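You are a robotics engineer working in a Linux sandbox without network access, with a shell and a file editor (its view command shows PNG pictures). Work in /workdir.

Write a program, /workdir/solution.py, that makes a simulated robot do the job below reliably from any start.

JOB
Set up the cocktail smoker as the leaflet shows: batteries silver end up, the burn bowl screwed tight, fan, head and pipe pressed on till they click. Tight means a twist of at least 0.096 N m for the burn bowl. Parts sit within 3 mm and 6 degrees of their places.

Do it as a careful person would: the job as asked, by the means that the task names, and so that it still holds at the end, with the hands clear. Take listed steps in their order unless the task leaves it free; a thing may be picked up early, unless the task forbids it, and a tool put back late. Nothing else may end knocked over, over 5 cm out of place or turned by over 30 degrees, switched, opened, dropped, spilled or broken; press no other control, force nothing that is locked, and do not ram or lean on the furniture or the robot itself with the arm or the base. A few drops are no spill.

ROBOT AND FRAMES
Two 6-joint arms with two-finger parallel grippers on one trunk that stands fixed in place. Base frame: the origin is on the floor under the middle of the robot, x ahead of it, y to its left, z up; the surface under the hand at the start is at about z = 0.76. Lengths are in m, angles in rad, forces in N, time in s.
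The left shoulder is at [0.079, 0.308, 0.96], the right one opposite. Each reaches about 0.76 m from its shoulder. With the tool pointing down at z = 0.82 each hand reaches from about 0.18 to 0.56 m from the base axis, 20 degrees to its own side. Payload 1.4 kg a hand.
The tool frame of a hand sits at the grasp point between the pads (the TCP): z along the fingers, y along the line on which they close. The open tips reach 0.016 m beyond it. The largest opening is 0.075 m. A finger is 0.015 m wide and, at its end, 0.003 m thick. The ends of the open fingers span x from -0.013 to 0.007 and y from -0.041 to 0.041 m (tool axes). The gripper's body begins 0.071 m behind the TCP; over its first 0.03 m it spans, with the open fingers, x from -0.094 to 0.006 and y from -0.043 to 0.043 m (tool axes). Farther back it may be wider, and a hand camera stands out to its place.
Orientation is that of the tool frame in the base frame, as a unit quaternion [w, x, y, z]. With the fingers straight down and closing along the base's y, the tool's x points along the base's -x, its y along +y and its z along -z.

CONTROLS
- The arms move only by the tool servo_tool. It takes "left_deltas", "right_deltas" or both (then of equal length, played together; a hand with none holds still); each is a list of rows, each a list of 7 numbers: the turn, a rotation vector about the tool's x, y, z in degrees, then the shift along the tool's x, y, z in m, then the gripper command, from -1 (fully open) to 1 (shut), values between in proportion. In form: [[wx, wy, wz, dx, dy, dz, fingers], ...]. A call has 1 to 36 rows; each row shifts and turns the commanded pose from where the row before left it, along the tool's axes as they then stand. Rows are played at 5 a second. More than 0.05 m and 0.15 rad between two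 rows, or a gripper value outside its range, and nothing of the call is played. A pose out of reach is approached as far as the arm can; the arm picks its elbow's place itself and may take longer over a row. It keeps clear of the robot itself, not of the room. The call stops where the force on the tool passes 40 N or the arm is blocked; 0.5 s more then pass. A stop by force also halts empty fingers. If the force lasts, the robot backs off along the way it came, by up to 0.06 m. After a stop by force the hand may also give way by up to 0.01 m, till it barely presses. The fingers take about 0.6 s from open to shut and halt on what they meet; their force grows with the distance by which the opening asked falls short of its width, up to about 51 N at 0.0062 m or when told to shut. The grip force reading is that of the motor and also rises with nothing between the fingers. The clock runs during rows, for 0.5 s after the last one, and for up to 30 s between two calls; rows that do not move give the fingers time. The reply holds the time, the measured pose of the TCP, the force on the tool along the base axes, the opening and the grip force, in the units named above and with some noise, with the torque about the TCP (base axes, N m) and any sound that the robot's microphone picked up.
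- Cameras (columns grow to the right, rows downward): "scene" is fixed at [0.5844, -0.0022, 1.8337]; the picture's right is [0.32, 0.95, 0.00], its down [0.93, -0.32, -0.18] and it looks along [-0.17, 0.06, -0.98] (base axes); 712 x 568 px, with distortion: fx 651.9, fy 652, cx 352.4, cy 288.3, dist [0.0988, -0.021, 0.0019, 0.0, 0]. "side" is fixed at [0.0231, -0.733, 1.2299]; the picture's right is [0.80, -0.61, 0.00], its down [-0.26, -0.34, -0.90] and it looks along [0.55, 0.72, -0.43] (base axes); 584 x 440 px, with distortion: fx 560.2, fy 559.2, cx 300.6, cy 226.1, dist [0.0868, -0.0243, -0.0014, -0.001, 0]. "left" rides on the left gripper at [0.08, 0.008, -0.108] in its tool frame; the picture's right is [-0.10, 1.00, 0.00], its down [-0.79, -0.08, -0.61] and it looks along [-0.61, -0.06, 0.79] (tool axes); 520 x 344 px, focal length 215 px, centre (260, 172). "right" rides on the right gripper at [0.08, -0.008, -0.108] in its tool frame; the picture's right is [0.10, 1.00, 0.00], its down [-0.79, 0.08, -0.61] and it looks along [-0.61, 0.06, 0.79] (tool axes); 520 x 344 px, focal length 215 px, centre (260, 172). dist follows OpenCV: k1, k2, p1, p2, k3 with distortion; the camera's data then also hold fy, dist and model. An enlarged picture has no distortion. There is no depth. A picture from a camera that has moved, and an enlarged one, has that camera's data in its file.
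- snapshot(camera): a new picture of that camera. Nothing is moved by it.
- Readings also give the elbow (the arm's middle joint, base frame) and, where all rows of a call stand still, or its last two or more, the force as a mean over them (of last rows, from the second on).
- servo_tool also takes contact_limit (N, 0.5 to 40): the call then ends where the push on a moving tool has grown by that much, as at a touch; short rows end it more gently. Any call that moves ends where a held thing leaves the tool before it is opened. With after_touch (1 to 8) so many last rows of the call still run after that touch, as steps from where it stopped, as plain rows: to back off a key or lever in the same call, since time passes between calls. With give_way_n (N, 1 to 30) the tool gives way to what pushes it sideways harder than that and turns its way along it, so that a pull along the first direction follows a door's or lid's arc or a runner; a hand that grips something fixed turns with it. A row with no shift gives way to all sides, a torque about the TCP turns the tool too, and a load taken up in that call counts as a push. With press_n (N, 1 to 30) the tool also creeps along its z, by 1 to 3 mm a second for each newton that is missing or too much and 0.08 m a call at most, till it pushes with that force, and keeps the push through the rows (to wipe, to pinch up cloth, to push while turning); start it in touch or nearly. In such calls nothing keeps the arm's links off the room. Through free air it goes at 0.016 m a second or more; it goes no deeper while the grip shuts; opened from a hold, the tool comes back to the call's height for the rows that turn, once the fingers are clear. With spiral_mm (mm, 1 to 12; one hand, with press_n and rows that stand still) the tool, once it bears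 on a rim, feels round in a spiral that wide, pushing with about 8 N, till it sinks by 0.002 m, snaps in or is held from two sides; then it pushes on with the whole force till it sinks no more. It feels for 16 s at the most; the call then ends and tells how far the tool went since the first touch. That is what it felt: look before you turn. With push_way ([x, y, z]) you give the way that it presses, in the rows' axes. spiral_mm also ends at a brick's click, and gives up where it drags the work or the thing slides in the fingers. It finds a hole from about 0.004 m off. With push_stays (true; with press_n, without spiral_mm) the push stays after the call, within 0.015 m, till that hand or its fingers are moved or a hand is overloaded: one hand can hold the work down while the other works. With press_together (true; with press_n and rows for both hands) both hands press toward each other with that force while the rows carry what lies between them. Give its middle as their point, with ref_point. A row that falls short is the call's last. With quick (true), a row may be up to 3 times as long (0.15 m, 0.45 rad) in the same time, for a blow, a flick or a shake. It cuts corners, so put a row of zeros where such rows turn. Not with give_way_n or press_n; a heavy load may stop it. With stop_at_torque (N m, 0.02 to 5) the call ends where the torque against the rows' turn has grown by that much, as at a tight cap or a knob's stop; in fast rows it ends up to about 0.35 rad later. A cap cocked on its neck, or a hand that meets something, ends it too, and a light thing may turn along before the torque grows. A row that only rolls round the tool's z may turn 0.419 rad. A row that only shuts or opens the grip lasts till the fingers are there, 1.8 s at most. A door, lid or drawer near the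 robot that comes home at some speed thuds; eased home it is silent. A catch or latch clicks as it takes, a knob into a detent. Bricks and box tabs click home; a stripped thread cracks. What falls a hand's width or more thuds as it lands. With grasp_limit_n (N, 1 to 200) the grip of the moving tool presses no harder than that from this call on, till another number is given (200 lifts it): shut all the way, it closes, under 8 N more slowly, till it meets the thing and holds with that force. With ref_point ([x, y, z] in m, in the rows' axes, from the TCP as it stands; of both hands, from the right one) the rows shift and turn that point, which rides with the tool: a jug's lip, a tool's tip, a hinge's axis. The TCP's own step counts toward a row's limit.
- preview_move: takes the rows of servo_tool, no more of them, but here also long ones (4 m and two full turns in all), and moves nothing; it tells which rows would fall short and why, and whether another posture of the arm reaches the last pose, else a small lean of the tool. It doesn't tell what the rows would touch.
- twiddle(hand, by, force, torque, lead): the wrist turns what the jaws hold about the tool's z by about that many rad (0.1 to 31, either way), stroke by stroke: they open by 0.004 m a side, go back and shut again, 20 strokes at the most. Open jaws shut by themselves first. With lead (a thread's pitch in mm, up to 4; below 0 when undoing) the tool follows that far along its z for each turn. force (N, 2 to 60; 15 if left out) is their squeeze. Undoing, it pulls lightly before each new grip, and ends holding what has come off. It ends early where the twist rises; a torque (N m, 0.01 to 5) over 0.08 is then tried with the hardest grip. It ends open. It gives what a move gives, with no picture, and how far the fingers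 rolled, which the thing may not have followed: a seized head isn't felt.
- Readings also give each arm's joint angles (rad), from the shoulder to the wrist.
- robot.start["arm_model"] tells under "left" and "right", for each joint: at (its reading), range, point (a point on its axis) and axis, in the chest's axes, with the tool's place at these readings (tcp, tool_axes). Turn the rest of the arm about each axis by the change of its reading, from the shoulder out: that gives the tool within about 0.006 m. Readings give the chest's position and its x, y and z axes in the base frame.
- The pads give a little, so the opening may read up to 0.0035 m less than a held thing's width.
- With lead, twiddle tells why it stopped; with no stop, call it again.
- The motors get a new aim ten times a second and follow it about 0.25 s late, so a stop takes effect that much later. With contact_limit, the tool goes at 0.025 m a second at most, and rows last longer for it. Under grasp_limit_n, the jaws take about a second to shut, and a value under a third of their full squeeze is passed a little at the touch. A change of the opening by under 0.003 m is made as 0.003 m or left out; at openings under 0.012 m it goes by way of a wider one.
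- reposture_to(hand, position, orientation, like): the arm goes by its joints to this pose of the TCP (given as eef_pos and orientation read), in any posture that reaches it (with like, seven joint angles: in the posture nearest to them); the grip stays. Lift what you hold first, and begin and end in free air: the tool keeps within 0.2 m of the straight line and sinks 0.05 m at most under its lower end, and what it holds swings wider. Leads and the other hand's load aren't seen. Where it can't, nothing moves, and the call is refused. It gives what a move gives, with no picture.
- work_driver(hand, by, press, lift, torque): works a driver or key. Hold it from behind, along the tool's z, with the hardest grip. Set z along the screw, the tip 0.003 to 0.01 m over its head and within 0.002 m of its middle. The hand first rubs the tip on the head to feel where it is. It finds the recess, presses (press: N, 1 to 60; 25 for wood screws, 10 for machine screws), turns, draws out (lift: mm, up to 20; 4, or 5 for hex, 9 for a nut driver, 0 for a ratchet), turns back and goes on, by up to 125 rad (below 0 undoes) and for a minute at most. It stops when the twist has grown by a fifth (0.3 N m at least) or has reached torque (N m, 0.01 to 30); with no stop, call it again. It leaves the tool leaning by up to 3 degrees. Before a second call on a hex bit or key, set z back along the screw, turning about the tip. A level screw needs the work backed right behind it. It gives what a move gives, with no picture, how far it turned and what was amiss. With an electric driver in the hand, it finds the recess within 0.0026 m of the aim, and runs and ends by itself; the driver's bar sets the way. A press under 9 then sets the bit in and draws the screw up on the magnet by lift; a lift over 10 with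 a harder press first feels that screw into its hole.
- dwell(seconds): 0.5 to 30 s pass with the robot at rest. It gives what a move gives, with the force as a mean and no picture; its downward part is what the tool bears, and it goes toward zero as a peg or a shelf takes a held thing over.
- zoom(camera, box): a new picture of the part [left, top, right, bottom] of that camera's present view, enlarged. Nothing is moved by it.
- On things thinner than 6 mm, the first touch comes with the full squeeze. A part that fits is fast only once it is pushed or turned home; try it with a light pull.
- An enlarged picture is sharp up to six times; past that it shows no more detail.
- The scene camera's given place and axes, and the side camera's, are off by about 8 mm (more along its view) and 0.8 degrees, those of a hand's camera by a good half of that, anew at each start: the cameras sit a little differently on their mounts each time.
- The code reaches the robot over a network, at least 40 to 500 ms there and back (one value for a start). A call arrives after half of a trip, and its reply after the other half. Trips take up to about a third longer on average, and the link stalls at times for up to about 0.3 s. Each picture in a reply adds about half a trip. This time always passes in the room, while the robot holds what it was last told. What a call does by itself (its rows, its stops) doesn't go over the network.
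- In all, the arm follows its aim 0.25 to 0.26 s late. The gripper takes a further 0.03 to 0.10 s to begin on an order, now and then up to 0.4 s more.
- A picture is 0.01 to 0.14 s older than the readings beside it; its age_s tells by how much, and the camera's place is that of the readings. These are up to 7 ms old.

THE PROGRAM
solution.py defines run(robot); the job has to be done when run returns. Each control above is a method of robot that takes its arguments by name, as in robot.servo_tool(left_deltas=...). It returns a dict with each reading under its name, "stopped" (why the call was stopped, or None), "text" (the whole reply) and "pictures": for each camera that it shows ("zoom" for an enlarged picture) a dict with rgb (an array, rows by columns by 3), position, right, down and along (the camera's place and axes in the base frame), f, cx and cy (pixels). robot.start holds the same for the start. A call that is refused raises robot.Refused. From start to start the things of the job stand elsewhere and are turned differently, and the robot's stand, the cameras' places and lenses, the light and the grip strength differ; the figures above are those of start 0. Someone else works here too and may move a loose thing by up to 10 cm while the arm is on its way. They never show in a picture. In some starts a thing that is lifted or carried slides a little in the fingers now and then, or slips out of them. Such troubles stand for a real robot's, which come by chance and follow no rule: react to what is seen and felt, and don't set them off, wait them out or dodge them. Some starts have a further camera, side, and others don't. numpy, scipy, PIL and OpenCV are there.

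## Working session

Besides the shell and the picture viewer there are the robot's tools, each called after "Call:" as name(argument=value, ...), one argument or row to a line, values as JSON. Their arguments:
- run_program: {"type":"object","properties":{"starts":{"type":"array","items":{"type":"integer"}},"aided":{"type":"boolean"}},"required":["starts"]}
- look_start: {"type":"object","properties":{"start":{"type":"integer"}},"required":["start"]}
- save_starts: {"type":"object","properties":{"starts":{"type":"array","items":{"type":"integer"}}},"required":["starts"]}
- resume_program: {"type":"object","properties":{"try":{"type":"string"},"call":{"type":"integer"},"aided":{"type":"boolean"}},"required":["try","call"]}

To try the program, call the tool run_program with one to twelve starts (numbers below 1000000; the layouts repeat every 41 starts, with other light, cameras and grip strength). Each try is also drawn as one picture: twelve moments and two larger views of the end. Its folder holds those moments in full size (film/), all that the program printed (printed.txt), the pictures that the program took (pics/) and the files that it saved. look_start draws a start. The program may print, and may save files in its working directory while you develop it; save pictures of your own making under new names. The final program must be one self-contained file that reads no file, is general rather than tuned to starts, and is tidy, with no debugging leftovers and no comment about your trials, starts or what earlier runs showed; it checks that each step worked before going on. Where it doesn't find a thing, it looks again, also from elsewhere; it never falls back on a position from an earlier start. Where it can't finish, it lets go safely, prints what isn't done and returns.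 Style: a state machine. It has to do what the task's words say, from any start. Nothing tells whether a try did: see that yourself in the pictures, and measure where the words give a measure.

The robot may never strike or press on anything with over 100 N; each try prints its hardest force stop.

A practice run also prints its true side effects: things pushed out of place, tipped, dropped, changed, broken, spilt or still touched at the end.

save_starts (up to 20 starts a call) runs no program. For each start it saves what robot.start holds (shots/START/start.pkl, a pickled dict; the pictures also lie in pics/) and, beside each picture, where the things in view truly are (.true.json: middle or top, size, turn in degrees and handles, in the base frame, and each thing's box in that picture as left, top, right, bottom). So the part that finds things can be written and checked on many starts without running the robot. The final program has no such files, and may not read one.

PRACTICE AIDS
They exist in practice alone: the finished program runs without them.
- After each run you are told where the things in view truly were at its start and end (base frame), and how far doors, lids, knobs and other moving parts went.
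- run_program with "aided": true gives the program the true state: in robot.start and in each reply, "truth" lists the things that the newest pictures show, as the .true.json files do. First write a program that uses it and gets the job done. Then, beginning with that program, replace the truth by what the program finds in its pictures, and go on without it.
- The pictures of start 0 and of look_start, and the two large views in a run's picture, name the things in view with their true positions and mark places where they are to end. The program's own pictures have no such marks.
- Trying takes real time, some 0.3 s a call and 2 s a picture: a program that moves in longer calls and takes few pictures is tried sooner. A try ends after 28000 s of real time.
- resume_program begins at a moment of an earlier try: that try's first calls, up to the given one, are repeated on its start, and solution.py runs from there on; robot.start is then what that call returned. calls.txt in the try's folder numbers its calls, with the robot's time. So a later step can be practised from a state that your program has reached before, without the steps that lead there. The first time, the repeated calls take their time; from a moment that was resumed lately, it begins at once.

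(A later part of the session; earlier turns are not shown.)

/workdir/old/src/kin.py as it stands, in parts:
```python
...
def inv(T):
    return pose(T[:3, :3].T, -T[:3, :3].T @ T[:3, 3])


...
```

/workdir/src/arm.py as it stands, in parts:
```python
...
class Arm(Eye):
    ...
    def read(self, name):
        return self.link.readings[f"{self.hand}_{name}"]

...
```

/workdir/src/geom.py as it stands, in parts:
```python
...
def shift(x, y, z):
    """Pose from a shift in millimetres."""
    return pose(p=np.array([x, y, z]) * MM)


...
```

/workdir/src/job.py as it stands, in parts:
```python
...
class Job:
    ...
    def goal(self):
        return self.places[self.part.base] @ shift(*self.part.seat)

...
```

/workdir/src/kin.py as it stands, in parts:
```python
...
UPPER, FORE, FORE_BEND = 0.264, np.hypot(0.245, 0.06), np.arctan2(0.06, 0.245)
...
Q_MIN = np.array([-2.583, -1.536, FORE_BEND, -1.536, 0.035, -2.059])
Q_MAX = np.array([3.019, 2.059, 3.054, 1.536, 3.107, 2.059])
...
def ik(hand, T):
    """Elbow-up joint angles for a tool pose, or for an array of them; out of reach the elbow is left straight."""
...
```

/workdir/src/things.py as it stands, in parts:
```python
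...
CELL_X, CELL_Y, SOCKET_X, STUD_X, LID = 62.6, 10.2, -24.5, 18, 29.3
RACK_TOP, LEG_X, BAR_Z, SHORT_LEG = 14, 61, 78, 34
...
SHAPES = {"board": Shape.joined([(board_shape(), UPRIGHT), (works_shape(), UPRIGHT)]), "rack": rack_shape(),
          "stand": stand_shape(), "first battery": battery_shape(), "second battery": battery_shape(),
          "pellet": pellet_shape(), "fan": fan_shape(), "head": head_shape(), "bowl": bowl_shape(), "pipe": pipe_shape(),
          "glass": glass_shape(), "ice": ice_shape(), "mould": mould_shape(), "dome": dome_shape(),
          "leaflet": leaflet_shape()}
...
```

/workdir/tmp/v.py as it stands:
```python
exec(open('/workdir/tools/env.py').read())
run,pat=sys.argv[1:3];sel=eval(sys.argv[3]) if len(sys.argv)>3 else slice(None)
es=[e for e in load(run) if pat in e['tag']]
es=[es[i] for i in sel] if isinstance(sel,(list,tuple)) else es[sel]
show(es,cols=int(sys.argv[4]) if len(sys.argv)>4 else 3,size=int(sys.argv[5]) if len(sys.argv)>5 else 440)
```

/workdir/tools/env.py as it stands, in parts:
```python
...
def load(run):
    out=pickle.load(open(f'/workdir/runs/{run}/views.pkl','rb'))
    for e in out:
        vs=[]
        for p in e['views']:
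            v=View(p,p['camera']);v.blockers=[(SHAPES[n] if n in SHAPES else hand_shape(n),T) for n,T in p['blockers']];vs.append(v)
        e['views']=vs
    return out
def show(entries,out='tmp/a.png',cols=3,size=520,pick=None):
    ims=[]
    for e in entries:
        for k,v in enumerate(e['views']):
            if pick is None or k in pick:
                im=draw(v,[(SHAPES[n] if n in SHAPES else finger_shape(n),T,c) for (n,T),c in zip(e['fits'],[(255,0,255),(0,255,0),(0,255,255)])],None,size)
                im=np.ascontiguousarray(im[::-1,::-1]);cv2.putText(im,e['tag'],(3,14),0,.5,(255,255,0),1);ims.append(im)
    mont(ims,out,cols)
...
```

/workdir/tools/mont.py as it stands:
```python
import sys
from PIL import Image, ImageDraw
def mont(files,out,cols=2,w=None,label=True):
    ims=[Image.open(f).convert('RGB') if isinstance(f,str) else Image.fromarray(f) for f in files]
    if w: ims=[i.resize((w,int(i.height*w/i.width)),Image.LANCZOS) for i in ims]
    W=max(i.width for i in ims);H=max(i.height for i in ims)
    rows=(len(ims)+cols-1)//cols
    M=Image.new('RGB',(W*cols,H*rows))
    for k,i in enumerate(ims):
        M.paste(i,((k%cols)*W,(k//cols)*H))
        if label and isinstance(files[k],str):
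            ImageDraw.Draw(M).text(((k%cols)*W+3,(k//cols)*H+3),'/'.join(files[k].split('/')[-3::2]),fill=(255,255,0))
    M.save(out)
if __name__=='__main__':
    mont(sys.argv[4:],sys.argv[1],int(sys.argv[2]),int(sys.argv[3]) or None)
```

View /workdir/tmp/a.png

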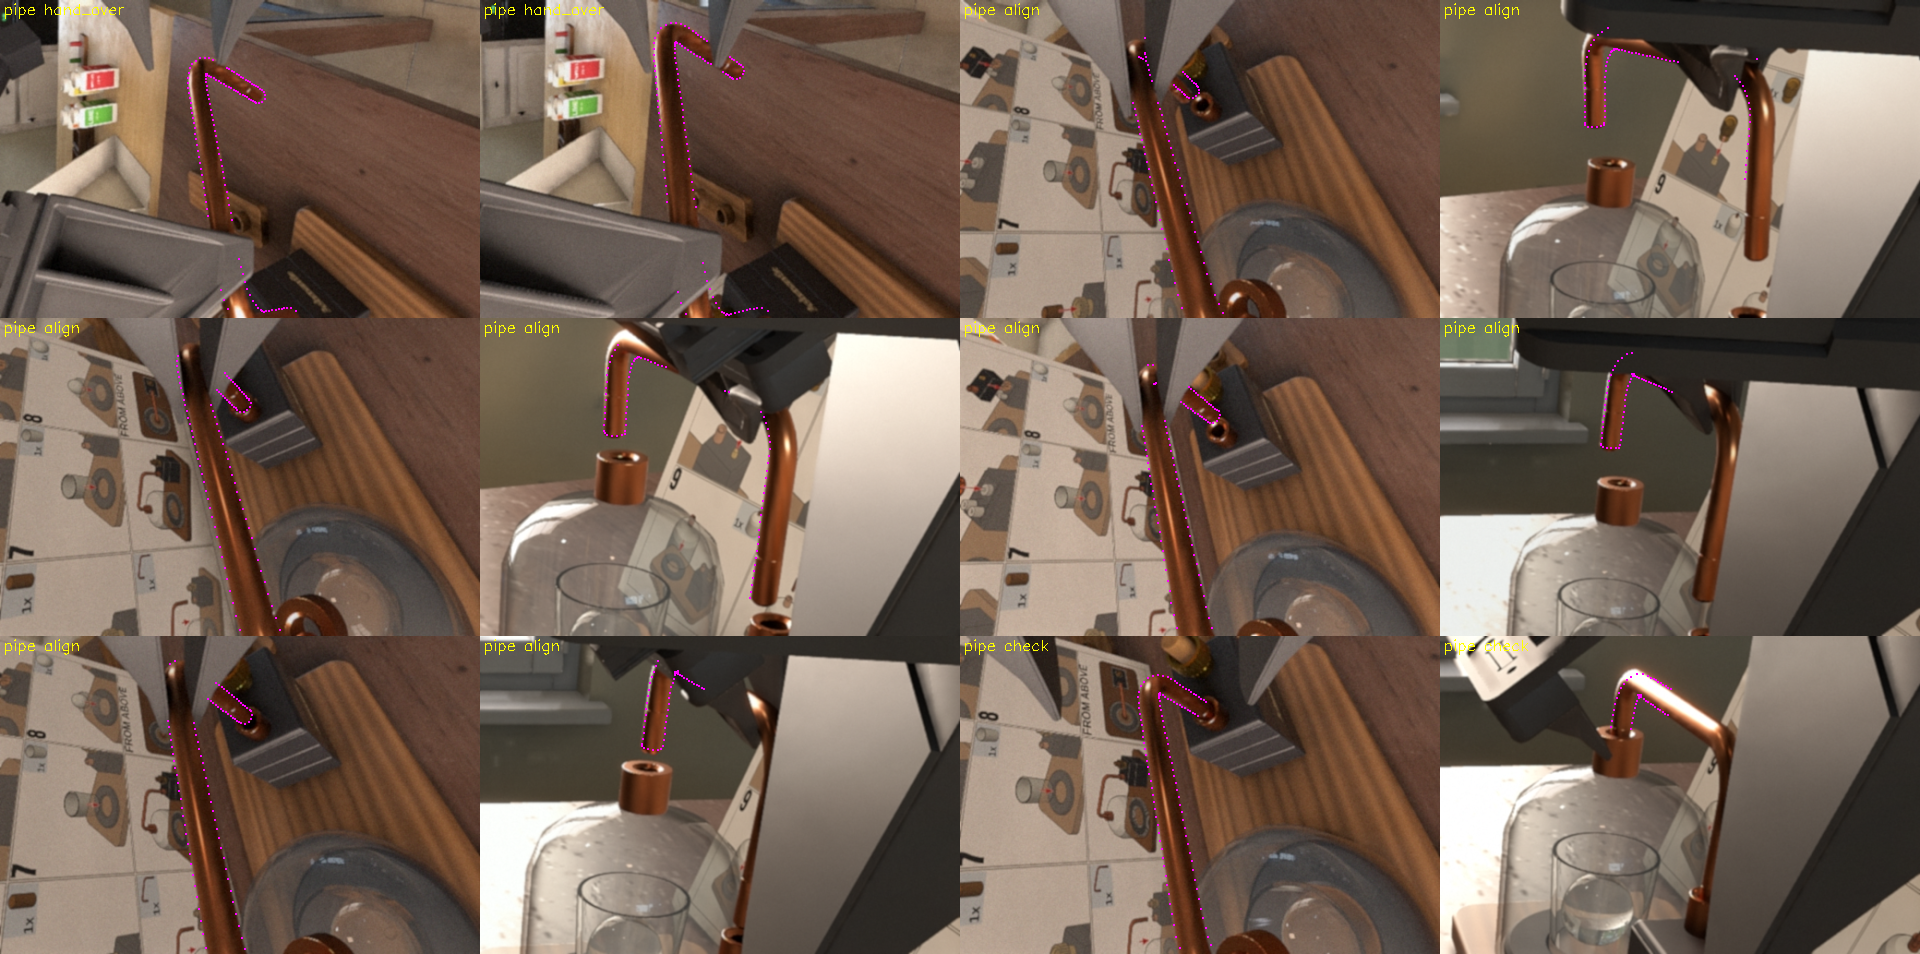

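```bash
cd /workdir && cat src/match.py; python tmp/v.py 022_start3 'dome' '[2,3,4,6,7]' 5 384
```

```text
# ---------------------------------------------------------------- fitting edge models to pictures

Trace = namedtuple("Trace", "pixels normals slopes tints scale")
Fit = namedtuple("Fit", "pose cov support count misfit")


def camera_pose(picture):
    u, _, vt = np.linalg.svd(np.c_[picture["right"], picture["down"], picture["along"]])
    return pose(u @ vt, picture["position"])


class View:
    """A picture without distortion, the pose of its camera, and the shapes known to block it."""

    def __init__(self, picture, camera):
        self.rgb = picture["rgb"].astype(np.float32)
        self.f, self.centre = picture["f"], np.array([picture["cx"], picture["cy"]]) - 0.5
        self.size = np.array(self.rgb.shape[1::-1])
        self.camera, self.blockers, self.maps = camera, [], {}

    @property
    def eye(self):
        return self.camera[:3, 3]

    def project(self, points):
        c = apply(inv(self.camera), points)
        return self.centre + self.f * c[..., :2] / np.maximum(c[..., 2:], 1e-3)

    def ray(self, pixel):
        return unit(self.camera[:3, :3] @ [*(pixel - self.centre) / self.f, 1])

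    def inside(self, pixels, border=2):
        return ((pixels >= border) & (pixels <= self.size - 1 - border)).all(-1)

    def colours(self, pixels):
        flat = np.asarray(pixels, np.float32).reshape(len(pixels), -1, 2)
        got = cv2.remap(self.rgb, flat, None, cv2.INTER_LINEAR, borderMode=cv2.BORDER_REPLICATE)
        return got.reshape(*np.shape(pixels)[:-1], 3)

    def trace(self, shape, T, border=2, blocked=True):
        """Pixels and picture normals of the shape's visible edges, and how a twist of T shifts them."""
        points, normals, shows, tints = shape.outline(apply(inv(T), self.eye))
        C = inv(self.camera) @ T
        c = apply(C, points)
        pixels = self.centre + self.f * c[:, :2] / np.maximum(c[:, 2:], 1e-3)
        shows &= (c[:, 2] > 0.02) & self.inside(pixels, border)
        for blocker, B in self.blockers if blocked else ():
            if blocker is not shape:
                shows[shows] = ~blocker.hides(apply(inv(B), self.eye), apply(inv(B) @ T, points[shows]), 0.3 * MM)
        points, normals, scale = points[shows], normals[shows], self.f / c[shows, 2]
        across = (normals @ C[:3, :3].T)[:, :2]
        slopes = np.c_[np.cross(points, normals), normals] * (scale / np.linalg.norm(across, axis=1))[:, None]
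        return Trace(pixels[shows], unit(across), slopes, tints[shows], scale)

    def edges_near(self, trace, reach):
        """For each traced point, the offsets along its normal of the four best colour steps, and their weights."""
        steps = np.arange(-reach - 3, reach + 4)
        along = np.c_[-trace.normals[:, 1], trace.normals[:, 0]]
        line = trace.pixels[:, None] + steps[:, None] * trace.normals[:, None]
        colour = np.mean([self.colours(line + k * along[:, None]) for k in (-2, -1, 0, 1, 2)], 0)
        slope = ndimage.gaussian_filter1d(colour, 1.0, 1, order=1)
        contrast = slope / (ndimage.gaussian_filter1d(colour, 2.0, 1) + 25)
        size, weight = np.linalg.norm(slope, axis=2), np.linalg.norm(contrast, axis=2)
        weight = weight ** 2 / (weight ** 2 + 0.04 ** 2) * (0.5 + 0.5 * weight / (weight + 0.15))
        weight *= np.where(dots(contrast, trace.tints[:, None]) > 0, 0.15, 1.0)
        a, b, c = size[:, 2:-4], size[:, 3:-3], size[:, 4:-2]
        weight = np.where((b > a) & (b >= c) & self.inside(line[:, 3:-3]), weight[:, 3:-3], 0)
        offset = steps[3:-3] + np.clip(0.5 * (a - c) / np.minimum(a - 2 * b + c, -1e-6), -0.5, 0.5)
        best = np.argsort(-weight, 1)[:, :4]
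        return np.take_along_axis(offset, best, 1), np.take_along_axis(weight, best, 1)

    def responses(self, tint, shrink):
        """How well each place of the shrunk picture suits an edge of this tint, for each of 16 directions."""
        if (tint, shrink) not in self.maps:
            small = cv2.resize(self.rgb, None, fx=1 / shrink, fy=1 / shrink, interpolation=cv2.INTER_AREA)
            small = np.log(cv2.GaussianBlur(small, (0, 0), 0.7) + 25)
            gx, gy = (cv2.Sobel(small, cv2.CV_32F, *d) / 8 for d in ((1, 0), (0, 1)))
            if any(tint):
                gx, gy = (-(g @ np.float32(unit(tint)))[..., None] for g in (gx, gy))
            total = (gx ** 2 + gy ** 2).sum(2)
            strength, maps = np.sqrt(total) / (np.sqrt(total) + 0.04), []
            for a in np.arange(16) * np.pi / 8:
                g = np.float32(np.cos(a)) * gx + np.float32(np.sin(a)) * gy
                power = ((np.maximum(g, 0) if any(tint) else g) ** 2).sum(2)
                fit = cv2.dilate((power / (total + 1e-9)) ** 3 * strength, np.ones((3, 3), np.uint8))
                maps.append(np.uint8(255 * cv2.GaussianBlur(fit, (0, 0), 1.0)))
            self.maps[tint, shrink] = np.array(maps)
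        return self.maps[tint, shrink]


def sweep(view, shape, poses, reach, grain, best=4, grounded=None):
    """The best few distinct poses among those given, each slid by up to reach across the picture in steps of grain.

    They swing round the camera; or, given a function that sets a pose on its ground or refuses it, they slide level.
    """
    found, level = [], grounded is not None
    if not poses:
        return found
    scale = view.f / max(np.median([apply(inv(view.camera), T[:3, 3])[2] for T in poses]), 0.05)
    shrink = max(int(round(grain * scale)), 1)
    n = int(reach * scale / shrink) + 1
    for T in poses:
        trace = view.trace(shape, T, -n * shrink, blocked=len(poses) < 30)
        if len(trace.pixels) < 12:
            continue
        cells = np.round((trace.pixels + 0.5) / shrink - 0.5).astype(int)
        bins = np.round(np.arctan2(trace.normals[:, 1], trace.normals[:, 0]) * 8 / np.pi).astype(int) % 16
        score = np.zeros((2 * n + 1, 2 * n + 1), np.int32)
        for (u, v), b, tint in zip(cells.tolist(), bins, trace.tints.tolist()):
            top, left = max(n - v, 0), max(n - u, 0)
            part = view.responses(tuple(tint), shrink)[b, v - n + top:max(v + n + 1, 0), u - n + left:max(u + n + 1, 0)]
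            score[top:top + part.shape[0], left:left + part.shape[1]] += part
        middle = apply(T, shape.middle)
        pixel = view.project(middle) if level else trace.pixels.mean(0)
        for _ in range(2):
            v, u = np.unravel_index(score.argmax(), score.shape)
            ray = view.ray(pixel + shrink * np.array([u - n, v - n]))
            if not level:
                found.append((score[v, u] / len(bins), turned(T, rot(np.cross(view.ray(pixel), ray)), view.eye)))
            elif ray[2] < -0.05:
                found.append((score[v, u] / len(bins), moved(T, view.eye + ray * (middle - view.eye)[2] / ray[2] - middle)))
            score[max(v - 4, 0):v + 5, max(u - 4, 0):u + 5] = 0
    tried, kept = [], []
    for _, T in sorted(found, key=lambda x: -x[0]):
        if len(kept) < best and all(gap(T, K)[0] > 3 * grain or gap(T, K)[1] > 0.2 for K in tried):
            S = grounded(T) if level else T
            if S is not None:
                tried.append(T)
                kept.append(S)
    return kept


def refine(views, shape, T, cov, reach, prior=None, rounds=3):
    """Pulls the pose T onto the edges in the views, within reach, under a prior pose of covariance cov."""
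    prior, stiffness = T if prior is None else prior, np.linalg.inv(cov)
    for k in range(rounds):
        found = []
        for view in views:
            trace = view.trace(shape, T)
            if len(trace.pixels):
                span = max(reach * np.median(trace.scale) / 2 ** k, 3.0)
                offset, weight = view.edges_near(trace, int(min(span * 1.3, 45)) + 1)
                found.append((trace.slopes, offset, weight, np.full((len(offset), 1), span / 2)))
        if sum(len(f[0]) for f in found) < 12:
            return Fit(T, cov, 0.0, 0, 0.0)
        slopes, offsets, weights, widths = map(np.concatenate, zip(*found))
        drift, x = untwist(inv(prior) @ T), np.zeros(6)
        for step in range(12):
            width = np.maximum(widths * 0.85 ** step, 0.8)
            likely = weights * np.exp(-0.5 * ((offsets - (slopes @ x)[:, None]) / width) ** 2)
            share = likely / (likely.sum(1, keepdims=True) + 0.08) / (2 * width) ** 2
            info = slopes.T @ (slopes * share.sum(1, keepdims=True))
            x = np.linalg.solve(info + stiffness, slopes.T @ (share * offsets).sum(1) - stiffness @ drift)
        T = T @ twist(x)
    support = (np.minimum(weights * 2, 1) * np.exp(-0.5 * ((offsets - (slopes @ x)[:, None]) / 1.2) ** 2)).max(1)
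    drift = untwist(inv(prior) @ T)
    return Fit(T, np.linalg.inv(info + stiffness), support.mean(), len(support), np.sqrt(drift @ stiffness @ drift))


def best_fit(fits):
    return max(fits, key=lambda fit: fit.support, default=Fit(np.eye(4), np.eye(6), 0.0, 0, 0.0))


def mosaic(tiles):
    """One picture from enlarged parts of the same camera's view."""
    f = np.mean([tile["f"] for tile in tiles])
    spans = np.array([[(np.array(corner) - [t["cx"], t["cy"]]) * f / t["f"] for corner in ((0, 0), t["rgb"].shape[1::-1])]
                      for t in tiles])
    centre = -spans[:, 0].min(0)
    size = tuple(int(v) for v in spans[:, 1].max(0) + centre)
    rgb = np.zeros((size[1], size[0], 3), np.uint8)
    for tile, span in zip(tiles, spans):
        k = f / tile["f"]
        warp = np.c_[k * np.eye(2), span[0] + centre + (k - 1) / 2]
        cv2.warpAffine(tile["rgb"], warp, size, rgb, cv2.INTER_LINEAR, cv2.BORDER_TRANSPARENT)
    return {"rgb": rgb, "f": f, "cx": centre[0], "cy": centre[1]}
```

View /workdir/tmp/a.png

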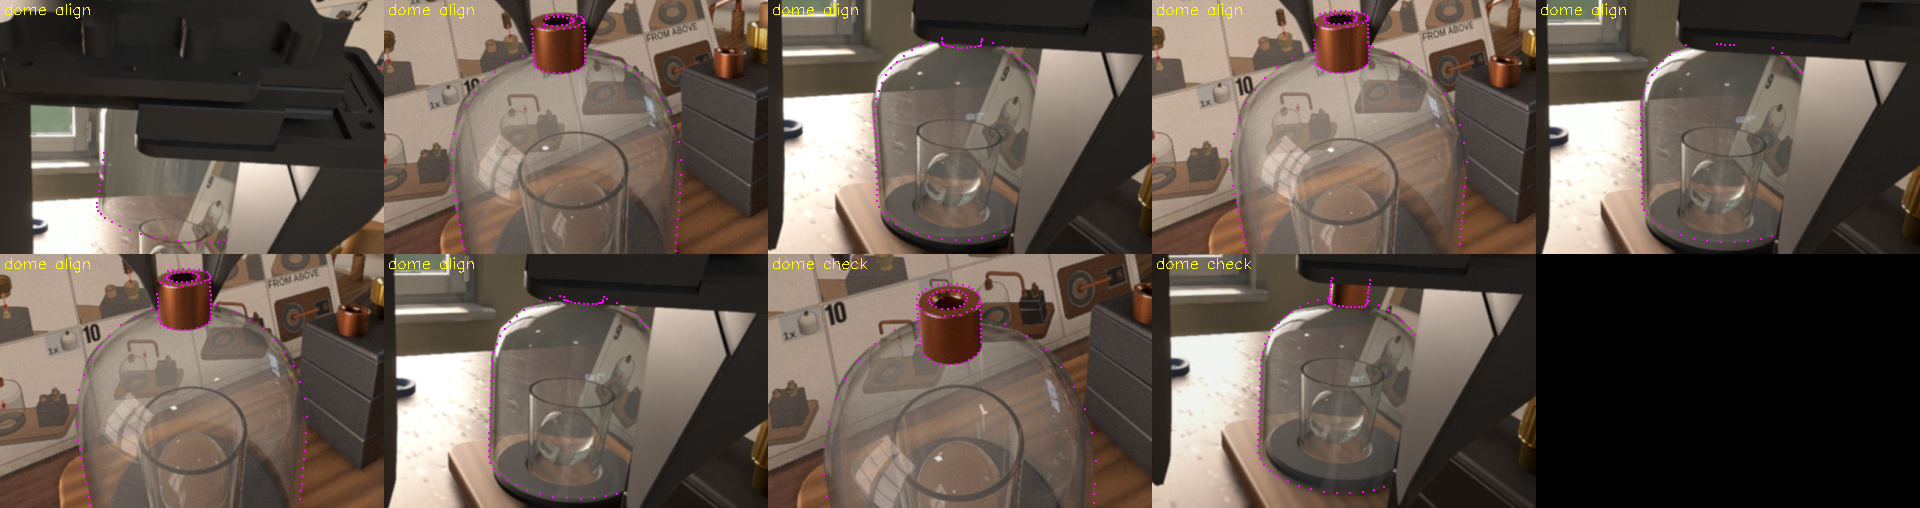

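```bash
cd /workdir && cat > tmp/t8.py <<'EOF'
exec(open('/workdir/tools/env.py').read())
es=[e for e in load('022_start3') if 'pipe' in e['tag']]
es=[es[i] for i in (5,13,14)]
for e in es:
    e['fits']=[(n,T) for n in ('head','dome','board') for s,T in e['views'][0].blockers if s is SHAPES[n]]
show(es,cols=3,size=640)
c=pickle.load(open('runs/022_start3/ck_703.pkl','rb'))
a=c['arms']['left'];goal=c['places']['head']@shift(SOCKET_X-LEG_X,0,33+19)
q=ik('left',goal@inv(a['hold']));print(q-a['offsets'],Q_MIN,Q_MAX,a['offsets'],c['arms']['right']['offsets'],FORE_BEND)
print(ik('left',c['job']['plan'][2][3])-a['offsets'])
EOF
python tmp/t8.py; cat src/kin.py
```

```text
[ 0.78  1.17  0.2   1.24  1.89 -1.02] [-2.58 -1.54  0.24 -1.54  0.04 -2.06] [3.02 2.06 3.05 1.54 3.11 2.06] [-0.06 -0.01  0.04  0.06  0.06 -0.01] [ 0.07  0.02 -0.04 -0.04  0.   -0.  ] 0.2401710078601731
[ 0.79  0.78  1.05  0.66  1.95 -0.97]


# ---------------------------------------------------------------- kinematics

FLIP = np.diag([-1.0, 1.0, -1.0])
UPPER, FORE, FORE_BEND = 0.264, np.hypot(0.245, 0.06), np.arctan2(0.06, 0.245)
WRIST, HAND = 0.074, np.array([0.044, 0.0, 0.1663])
Q_MIN = np.array([-2.583, -1.536, FORE_BEND, -1.536, 0.035, -2.059])
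Q_MAX = np.array([3.019, 2.059, 3.054, 1.536, 3.107, 2.059])


def shoulder(hand):
    return np.array([0.06, 0.3 * SIDE[hand], 0.96])


def bearing(hand, point):
    d = point - shoulder(hand)
    return np.arctan2(d[1], d[0])


def chain(hand, q):
    """Tool pose, and the point and axis of each joint, at joint angles q."""
    s = SIDE[hand]
    R1 = rz(-s * q[0])
    p2 = shoulder(hand) + R1 @ [0.02, 0, 0]
    R2 = R1 @ ry(q[1])
    p3 = p2 + R2 @ [0, 0, UPPER]
    R3 = R2 @ ry(q[2] - np.pi / 2)
    p4 = p3 + R3 @ [0.245, 0, 0.06]
    R4 = R3 @ ry(q[3] - np.pi / 2)
    p5 = p4 + R4 @ [0, 0, -WRIST]
    R5 = R4 @ rx(s * (q[4] - np.pi / 2))
    R = R5 @ rz(s * q[5]) @ FLIP
    points = np.array([shoulder(hand), p2, p3, p4, p5, p5])
    axes = np.array([-s * UP, R1[:, 1], R1[:, 1], R1[:, 1], s * R4[:, 0], s * R5[:, 2]])
    return pose(R, p5 + R @ HAND), points, axes


def fk(hand, q):
    return chain(hand, q)[0]


def jacobian(hand, q):
    T, points, axes = chain(hand, q)
    return np.vstack([np.cross(axes, T[:3, 3] - points).T, axes.T])


def ik(hand, T):
    """Elbow-up joint angles for a tool pose, or for an array of them; out of reach the elbow is left straight."""
    s, R = SIDE[hand], T[..., :3, :3]
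    x, y, z = (T[..., :3, 3] - R @ HAND - shoulder(hand)).T
    swing, M = np.arctan2(y, x), (R @ FLIP).T
    ahead, aside = np.cos(swing) * M[:, 0] + np.sin(swing) * M[:, 1], np.cos(swing) * M[:, 1] - np.sin(swing) * M[:, 0]
    pitch, roll = np.arctan2(ahead[2], M[2, 2]), np.arctan2(aside[0], aside[1])
    lean = -np.arcsin(np.clip(aside[2], -1, 1))
    r, z = np.hypot(x, y) - 0.02 + WRIST * np.sin(pitch), z + WRIST * np.cos(pitch)
    bend = np.arccos(np.clip((r * r + z * z - UPPER ** 2 - FORE ** 2) / (2 * UPPER * FORE), -1, 1))
    q2 = np.arctan2(r, z) - np.arctan2(FORE * np.sin(bend), UPPER + FORE * np.cos(bend))
    q3 = bend + FORE_BEND
    return np.array([-s * swing, q2, q3, pitch + np.pi - q2 - q3, np.pi / 2 + s * lean, s * roll]).T


def tool_axes(heading, tilt):
    """Fingers down, leaning forward by tilt in the direction heading, closing level across it."""
    return rz(heading) @ ry(-tilt) @ FLIP
```

View /workdir/tmp/a.png

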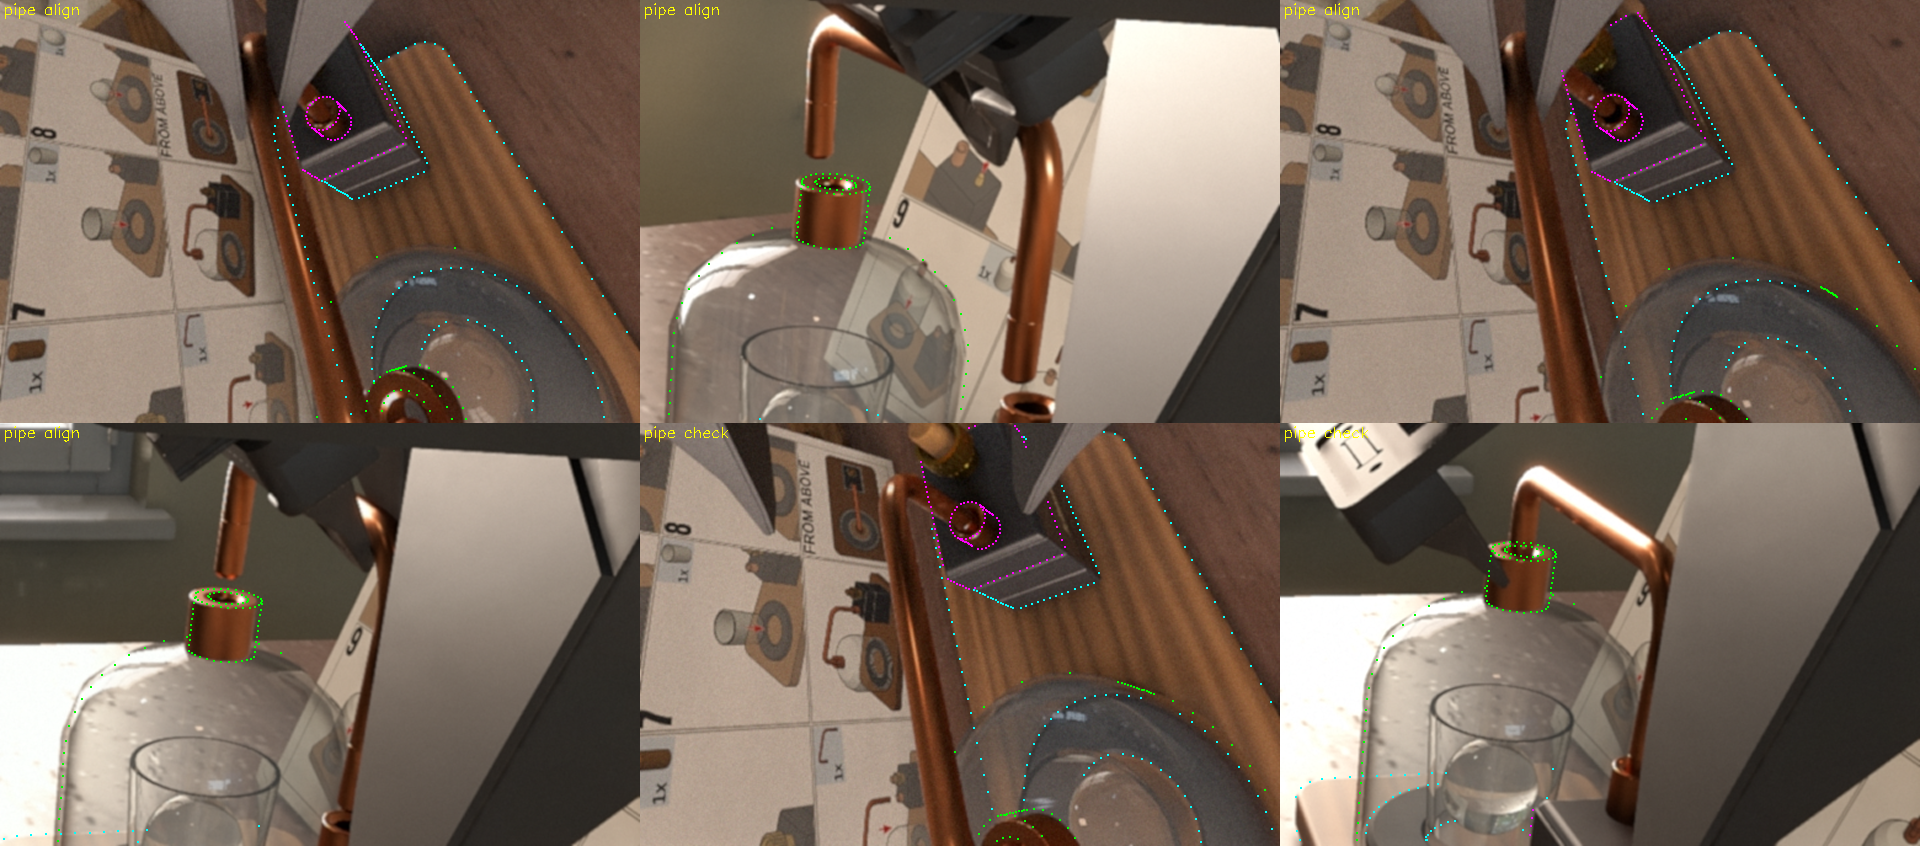

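```bash
cd /workdir && cat src/geom.py; grep -E "^4(39|4[0-6]) " runs/022_start3/trace.txt | cut -c1-200; sed -n '/def hides/,/^    def /p;/def distance/,/^    def /p' src/shape.py
```

```text
# ---------------------------------------------------------------- poses

def unit(v):
    v = np.asarray(v, float)
    return v / np.maximum(np.linalg.norm(v, axis=-1, keepdims=True), 1e-12)


def dots(a, b):
    return (a * b).sum(-1)


def rot(v):
    return Rotation.from_rotvec(v).as_matrix()


def rotvec(R):
    return Rotation.from_matrix(R).as_rotvec()


def rx(a):
    c, s = np.cos(a), np.sin(a)
    return np.array([[1, 0, 0], [0, c, -s], [0, s, c]])


def ry(a):
    c, s = np.cos(a), np.sin(a)
    return np.array([[c, 0, s], [0, 1, 0], [-s, 0, c]])


def rz(a):
    c, s = np.cos(a), np.sin(a)
    return np.array([[c, -s, 0], [s, c, 0], [0, 0, 1]])


def pose(R=np.eye(3), p=(0, 0, 0)):
    T = np.eye(4)
    T[:3, :3], T[:3, 3] = R, p
    return T


def shift(x, y, z):
    """Pose from a shift in millimetres."""
    return pose(p=np.array([x, y, z]) * MM)


def inv(T):
    return pose(T[:3, :3].T, -T[:3, :3].T @ T[:3, 3])


def apply(T, p):
    return np.asarray(p) @ T[:3, :3].T + T[:3, 3]


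def moved(T, by):
    T = T.copy()
    T[..., :3, 3] += by
    return T


def turned(T, R, about):
    return pose(R, about - R @ about) @ T


def between(A, B, part):
    turn = rotvec(B[:3, :3] @ A[:3, :3].T)
    return pose(rot(turn * part) @ A[:3, :3], A[:3, 3] + (B[:3, 3] - A[:3, 3]) * part)


def gap(A, B):
    """Distance and angle between two poses."""
    return np.linalg.norm(A[:3, 3] - B[:3, 3]), np.linalg.norm(rotvec(A[:3, :3].T @ B[:3, :3]))


def yaw_of(T):
    return np.arctan2(T[1, 0] - T[0, 1], T[0, 0] + T[1, 1])


def twist(x):
    """Pose from a turn (first three) and a shift (last three)."""
    return pose(rot(x[:3]), x[3:])


def untwist(T):
    return np.r_[rotvec(T[:3, :3]), T[:3, 3]]


def adjoint(T):
    """Takes a twist in the axes of T to the axes in which T is given."""
    R = T[:3, :3]
    return np.block([[R, np.zeros((3, 3))], [np.cross(T[:3, 3], R.T).T, R]])


def spread(turn, slide):
    """Covariance of a twist from deviations in degrees and millimetres."""
    return np.diag(np.r_[np.radians(np.broadcast_to(turn, 3)), np.broadcast_to(slide, 3) * MM] ** 2)
439 grasp right 6 part  lag [ -5.  15.   1.  -2. -11.  -1.] way [-1  1  1 -1 -1 -1] sag [ 3. -4. -6.  7.  0.  3.] F [0.1, -0.1, 0.6] M [-0.03, 0.03, -0.03] w 33.1
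440 grasp right 6 part  lag [-9. 16. -4.  1. -6. -2.] way [-1  1  1 -1 -1 -1] sag [ 3. -4. -6.  7.  0.  3.] F [0.3, -1.0, 0.7] M [0.0, 0.05, -0.01] w 33.1
441 grasp right 6 part  lag [-4. 20. -9.  2. -1.  2.] way [-1  1  1 -1 -1 -1] sag [ -3.   1. -10.   5.  -0.   3.] F [-0.2, 0.7, 0.9] M [0.05, 0.03, -0.01] w 33.1
442 grasp right 6 part  lag [-7. 21.  2. -2. -6. -2.] way [-1  1  1 -1 -1 -1] sag [ -1.   3. -12.   6.   2.   4.] F [-0.9, 0.3, 0.9] M [0.0, 0.02, 0.02] w 33.1
443 grasp right 6 part  lag [ -3.  12.  15. -14.  -4.   3.] way [-1  1  1 -1 -1 -1] sag [ 3. -4. -6.  7.  0.  3.] F [2.1, 0.1, 1.6] M [0.03, 0.05, 0.02] w 33.1
444 grasp right 3 part  lag [ -3.  11.  14. -13.  -3.   3.] way [-1  1  1 -1 -1 -1] sag [ 3. -4. -6.  7.  0.  3.] F [0.2, -0.5, -1.0] M [0.03, 0.05, -0.03] w 14.0
445 grasp right 7 part [-0.0 0.1 13.6 deg | 215.5 39.7 -71.5 mm] lag [ -1. -16.  -6.   2.   0.   4.] way [-1 -1 -1  1 -1 -1] sag [ 3. -4. -6.  7.  0.  3.] F [0.5, 0.2, 0.0] M [-0.06, -0.03, -0.02] w 1
446 carry right 19 part [-0.4 -0.0 28.2 deg | -2.0 -3.4 36.7 mm] lag [ 2. 10. -7. -1.  4.  1.] way [ 1  1 -1  1  1  1] sag [ 3. -4. -6.  7.  0.  3.] F [-3.8, -1.7, -0.9] M [0.0, 0.0, 0.01] w 14.0
    def distance(self, points, most):
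        """How near the points come to the bulk, up to most."""
        points = points[np.maximum(self.box[0] - points, points - self.box[1]).max(1) < most]
        if len(points):
            most = min(most, *((points @ planes[:, :3].T + planes[:, 3]).max(1).min() for planes in self.hulls))
        return most

    def hides(self, eye, points, margin):
    def hides(self, eye, points, margin):
        hidden = np.zeros(len(points), bool)
        for planes in self.opaque:
            start = planes[:, :3] @ eye + planes[:, 3] - margin
            rate = (points - eye) @ planes[:, :3].T
            t = -start / np.where(np.abs(rate) < 1e-12, 1e-12, rate)
            hidden |= np.where(rate < 0, t, 0).max(1) < np.where(rate >= 0, t, 1).min(1).clip(None, 1)
        return hidden

    def outline(self, eye):
```

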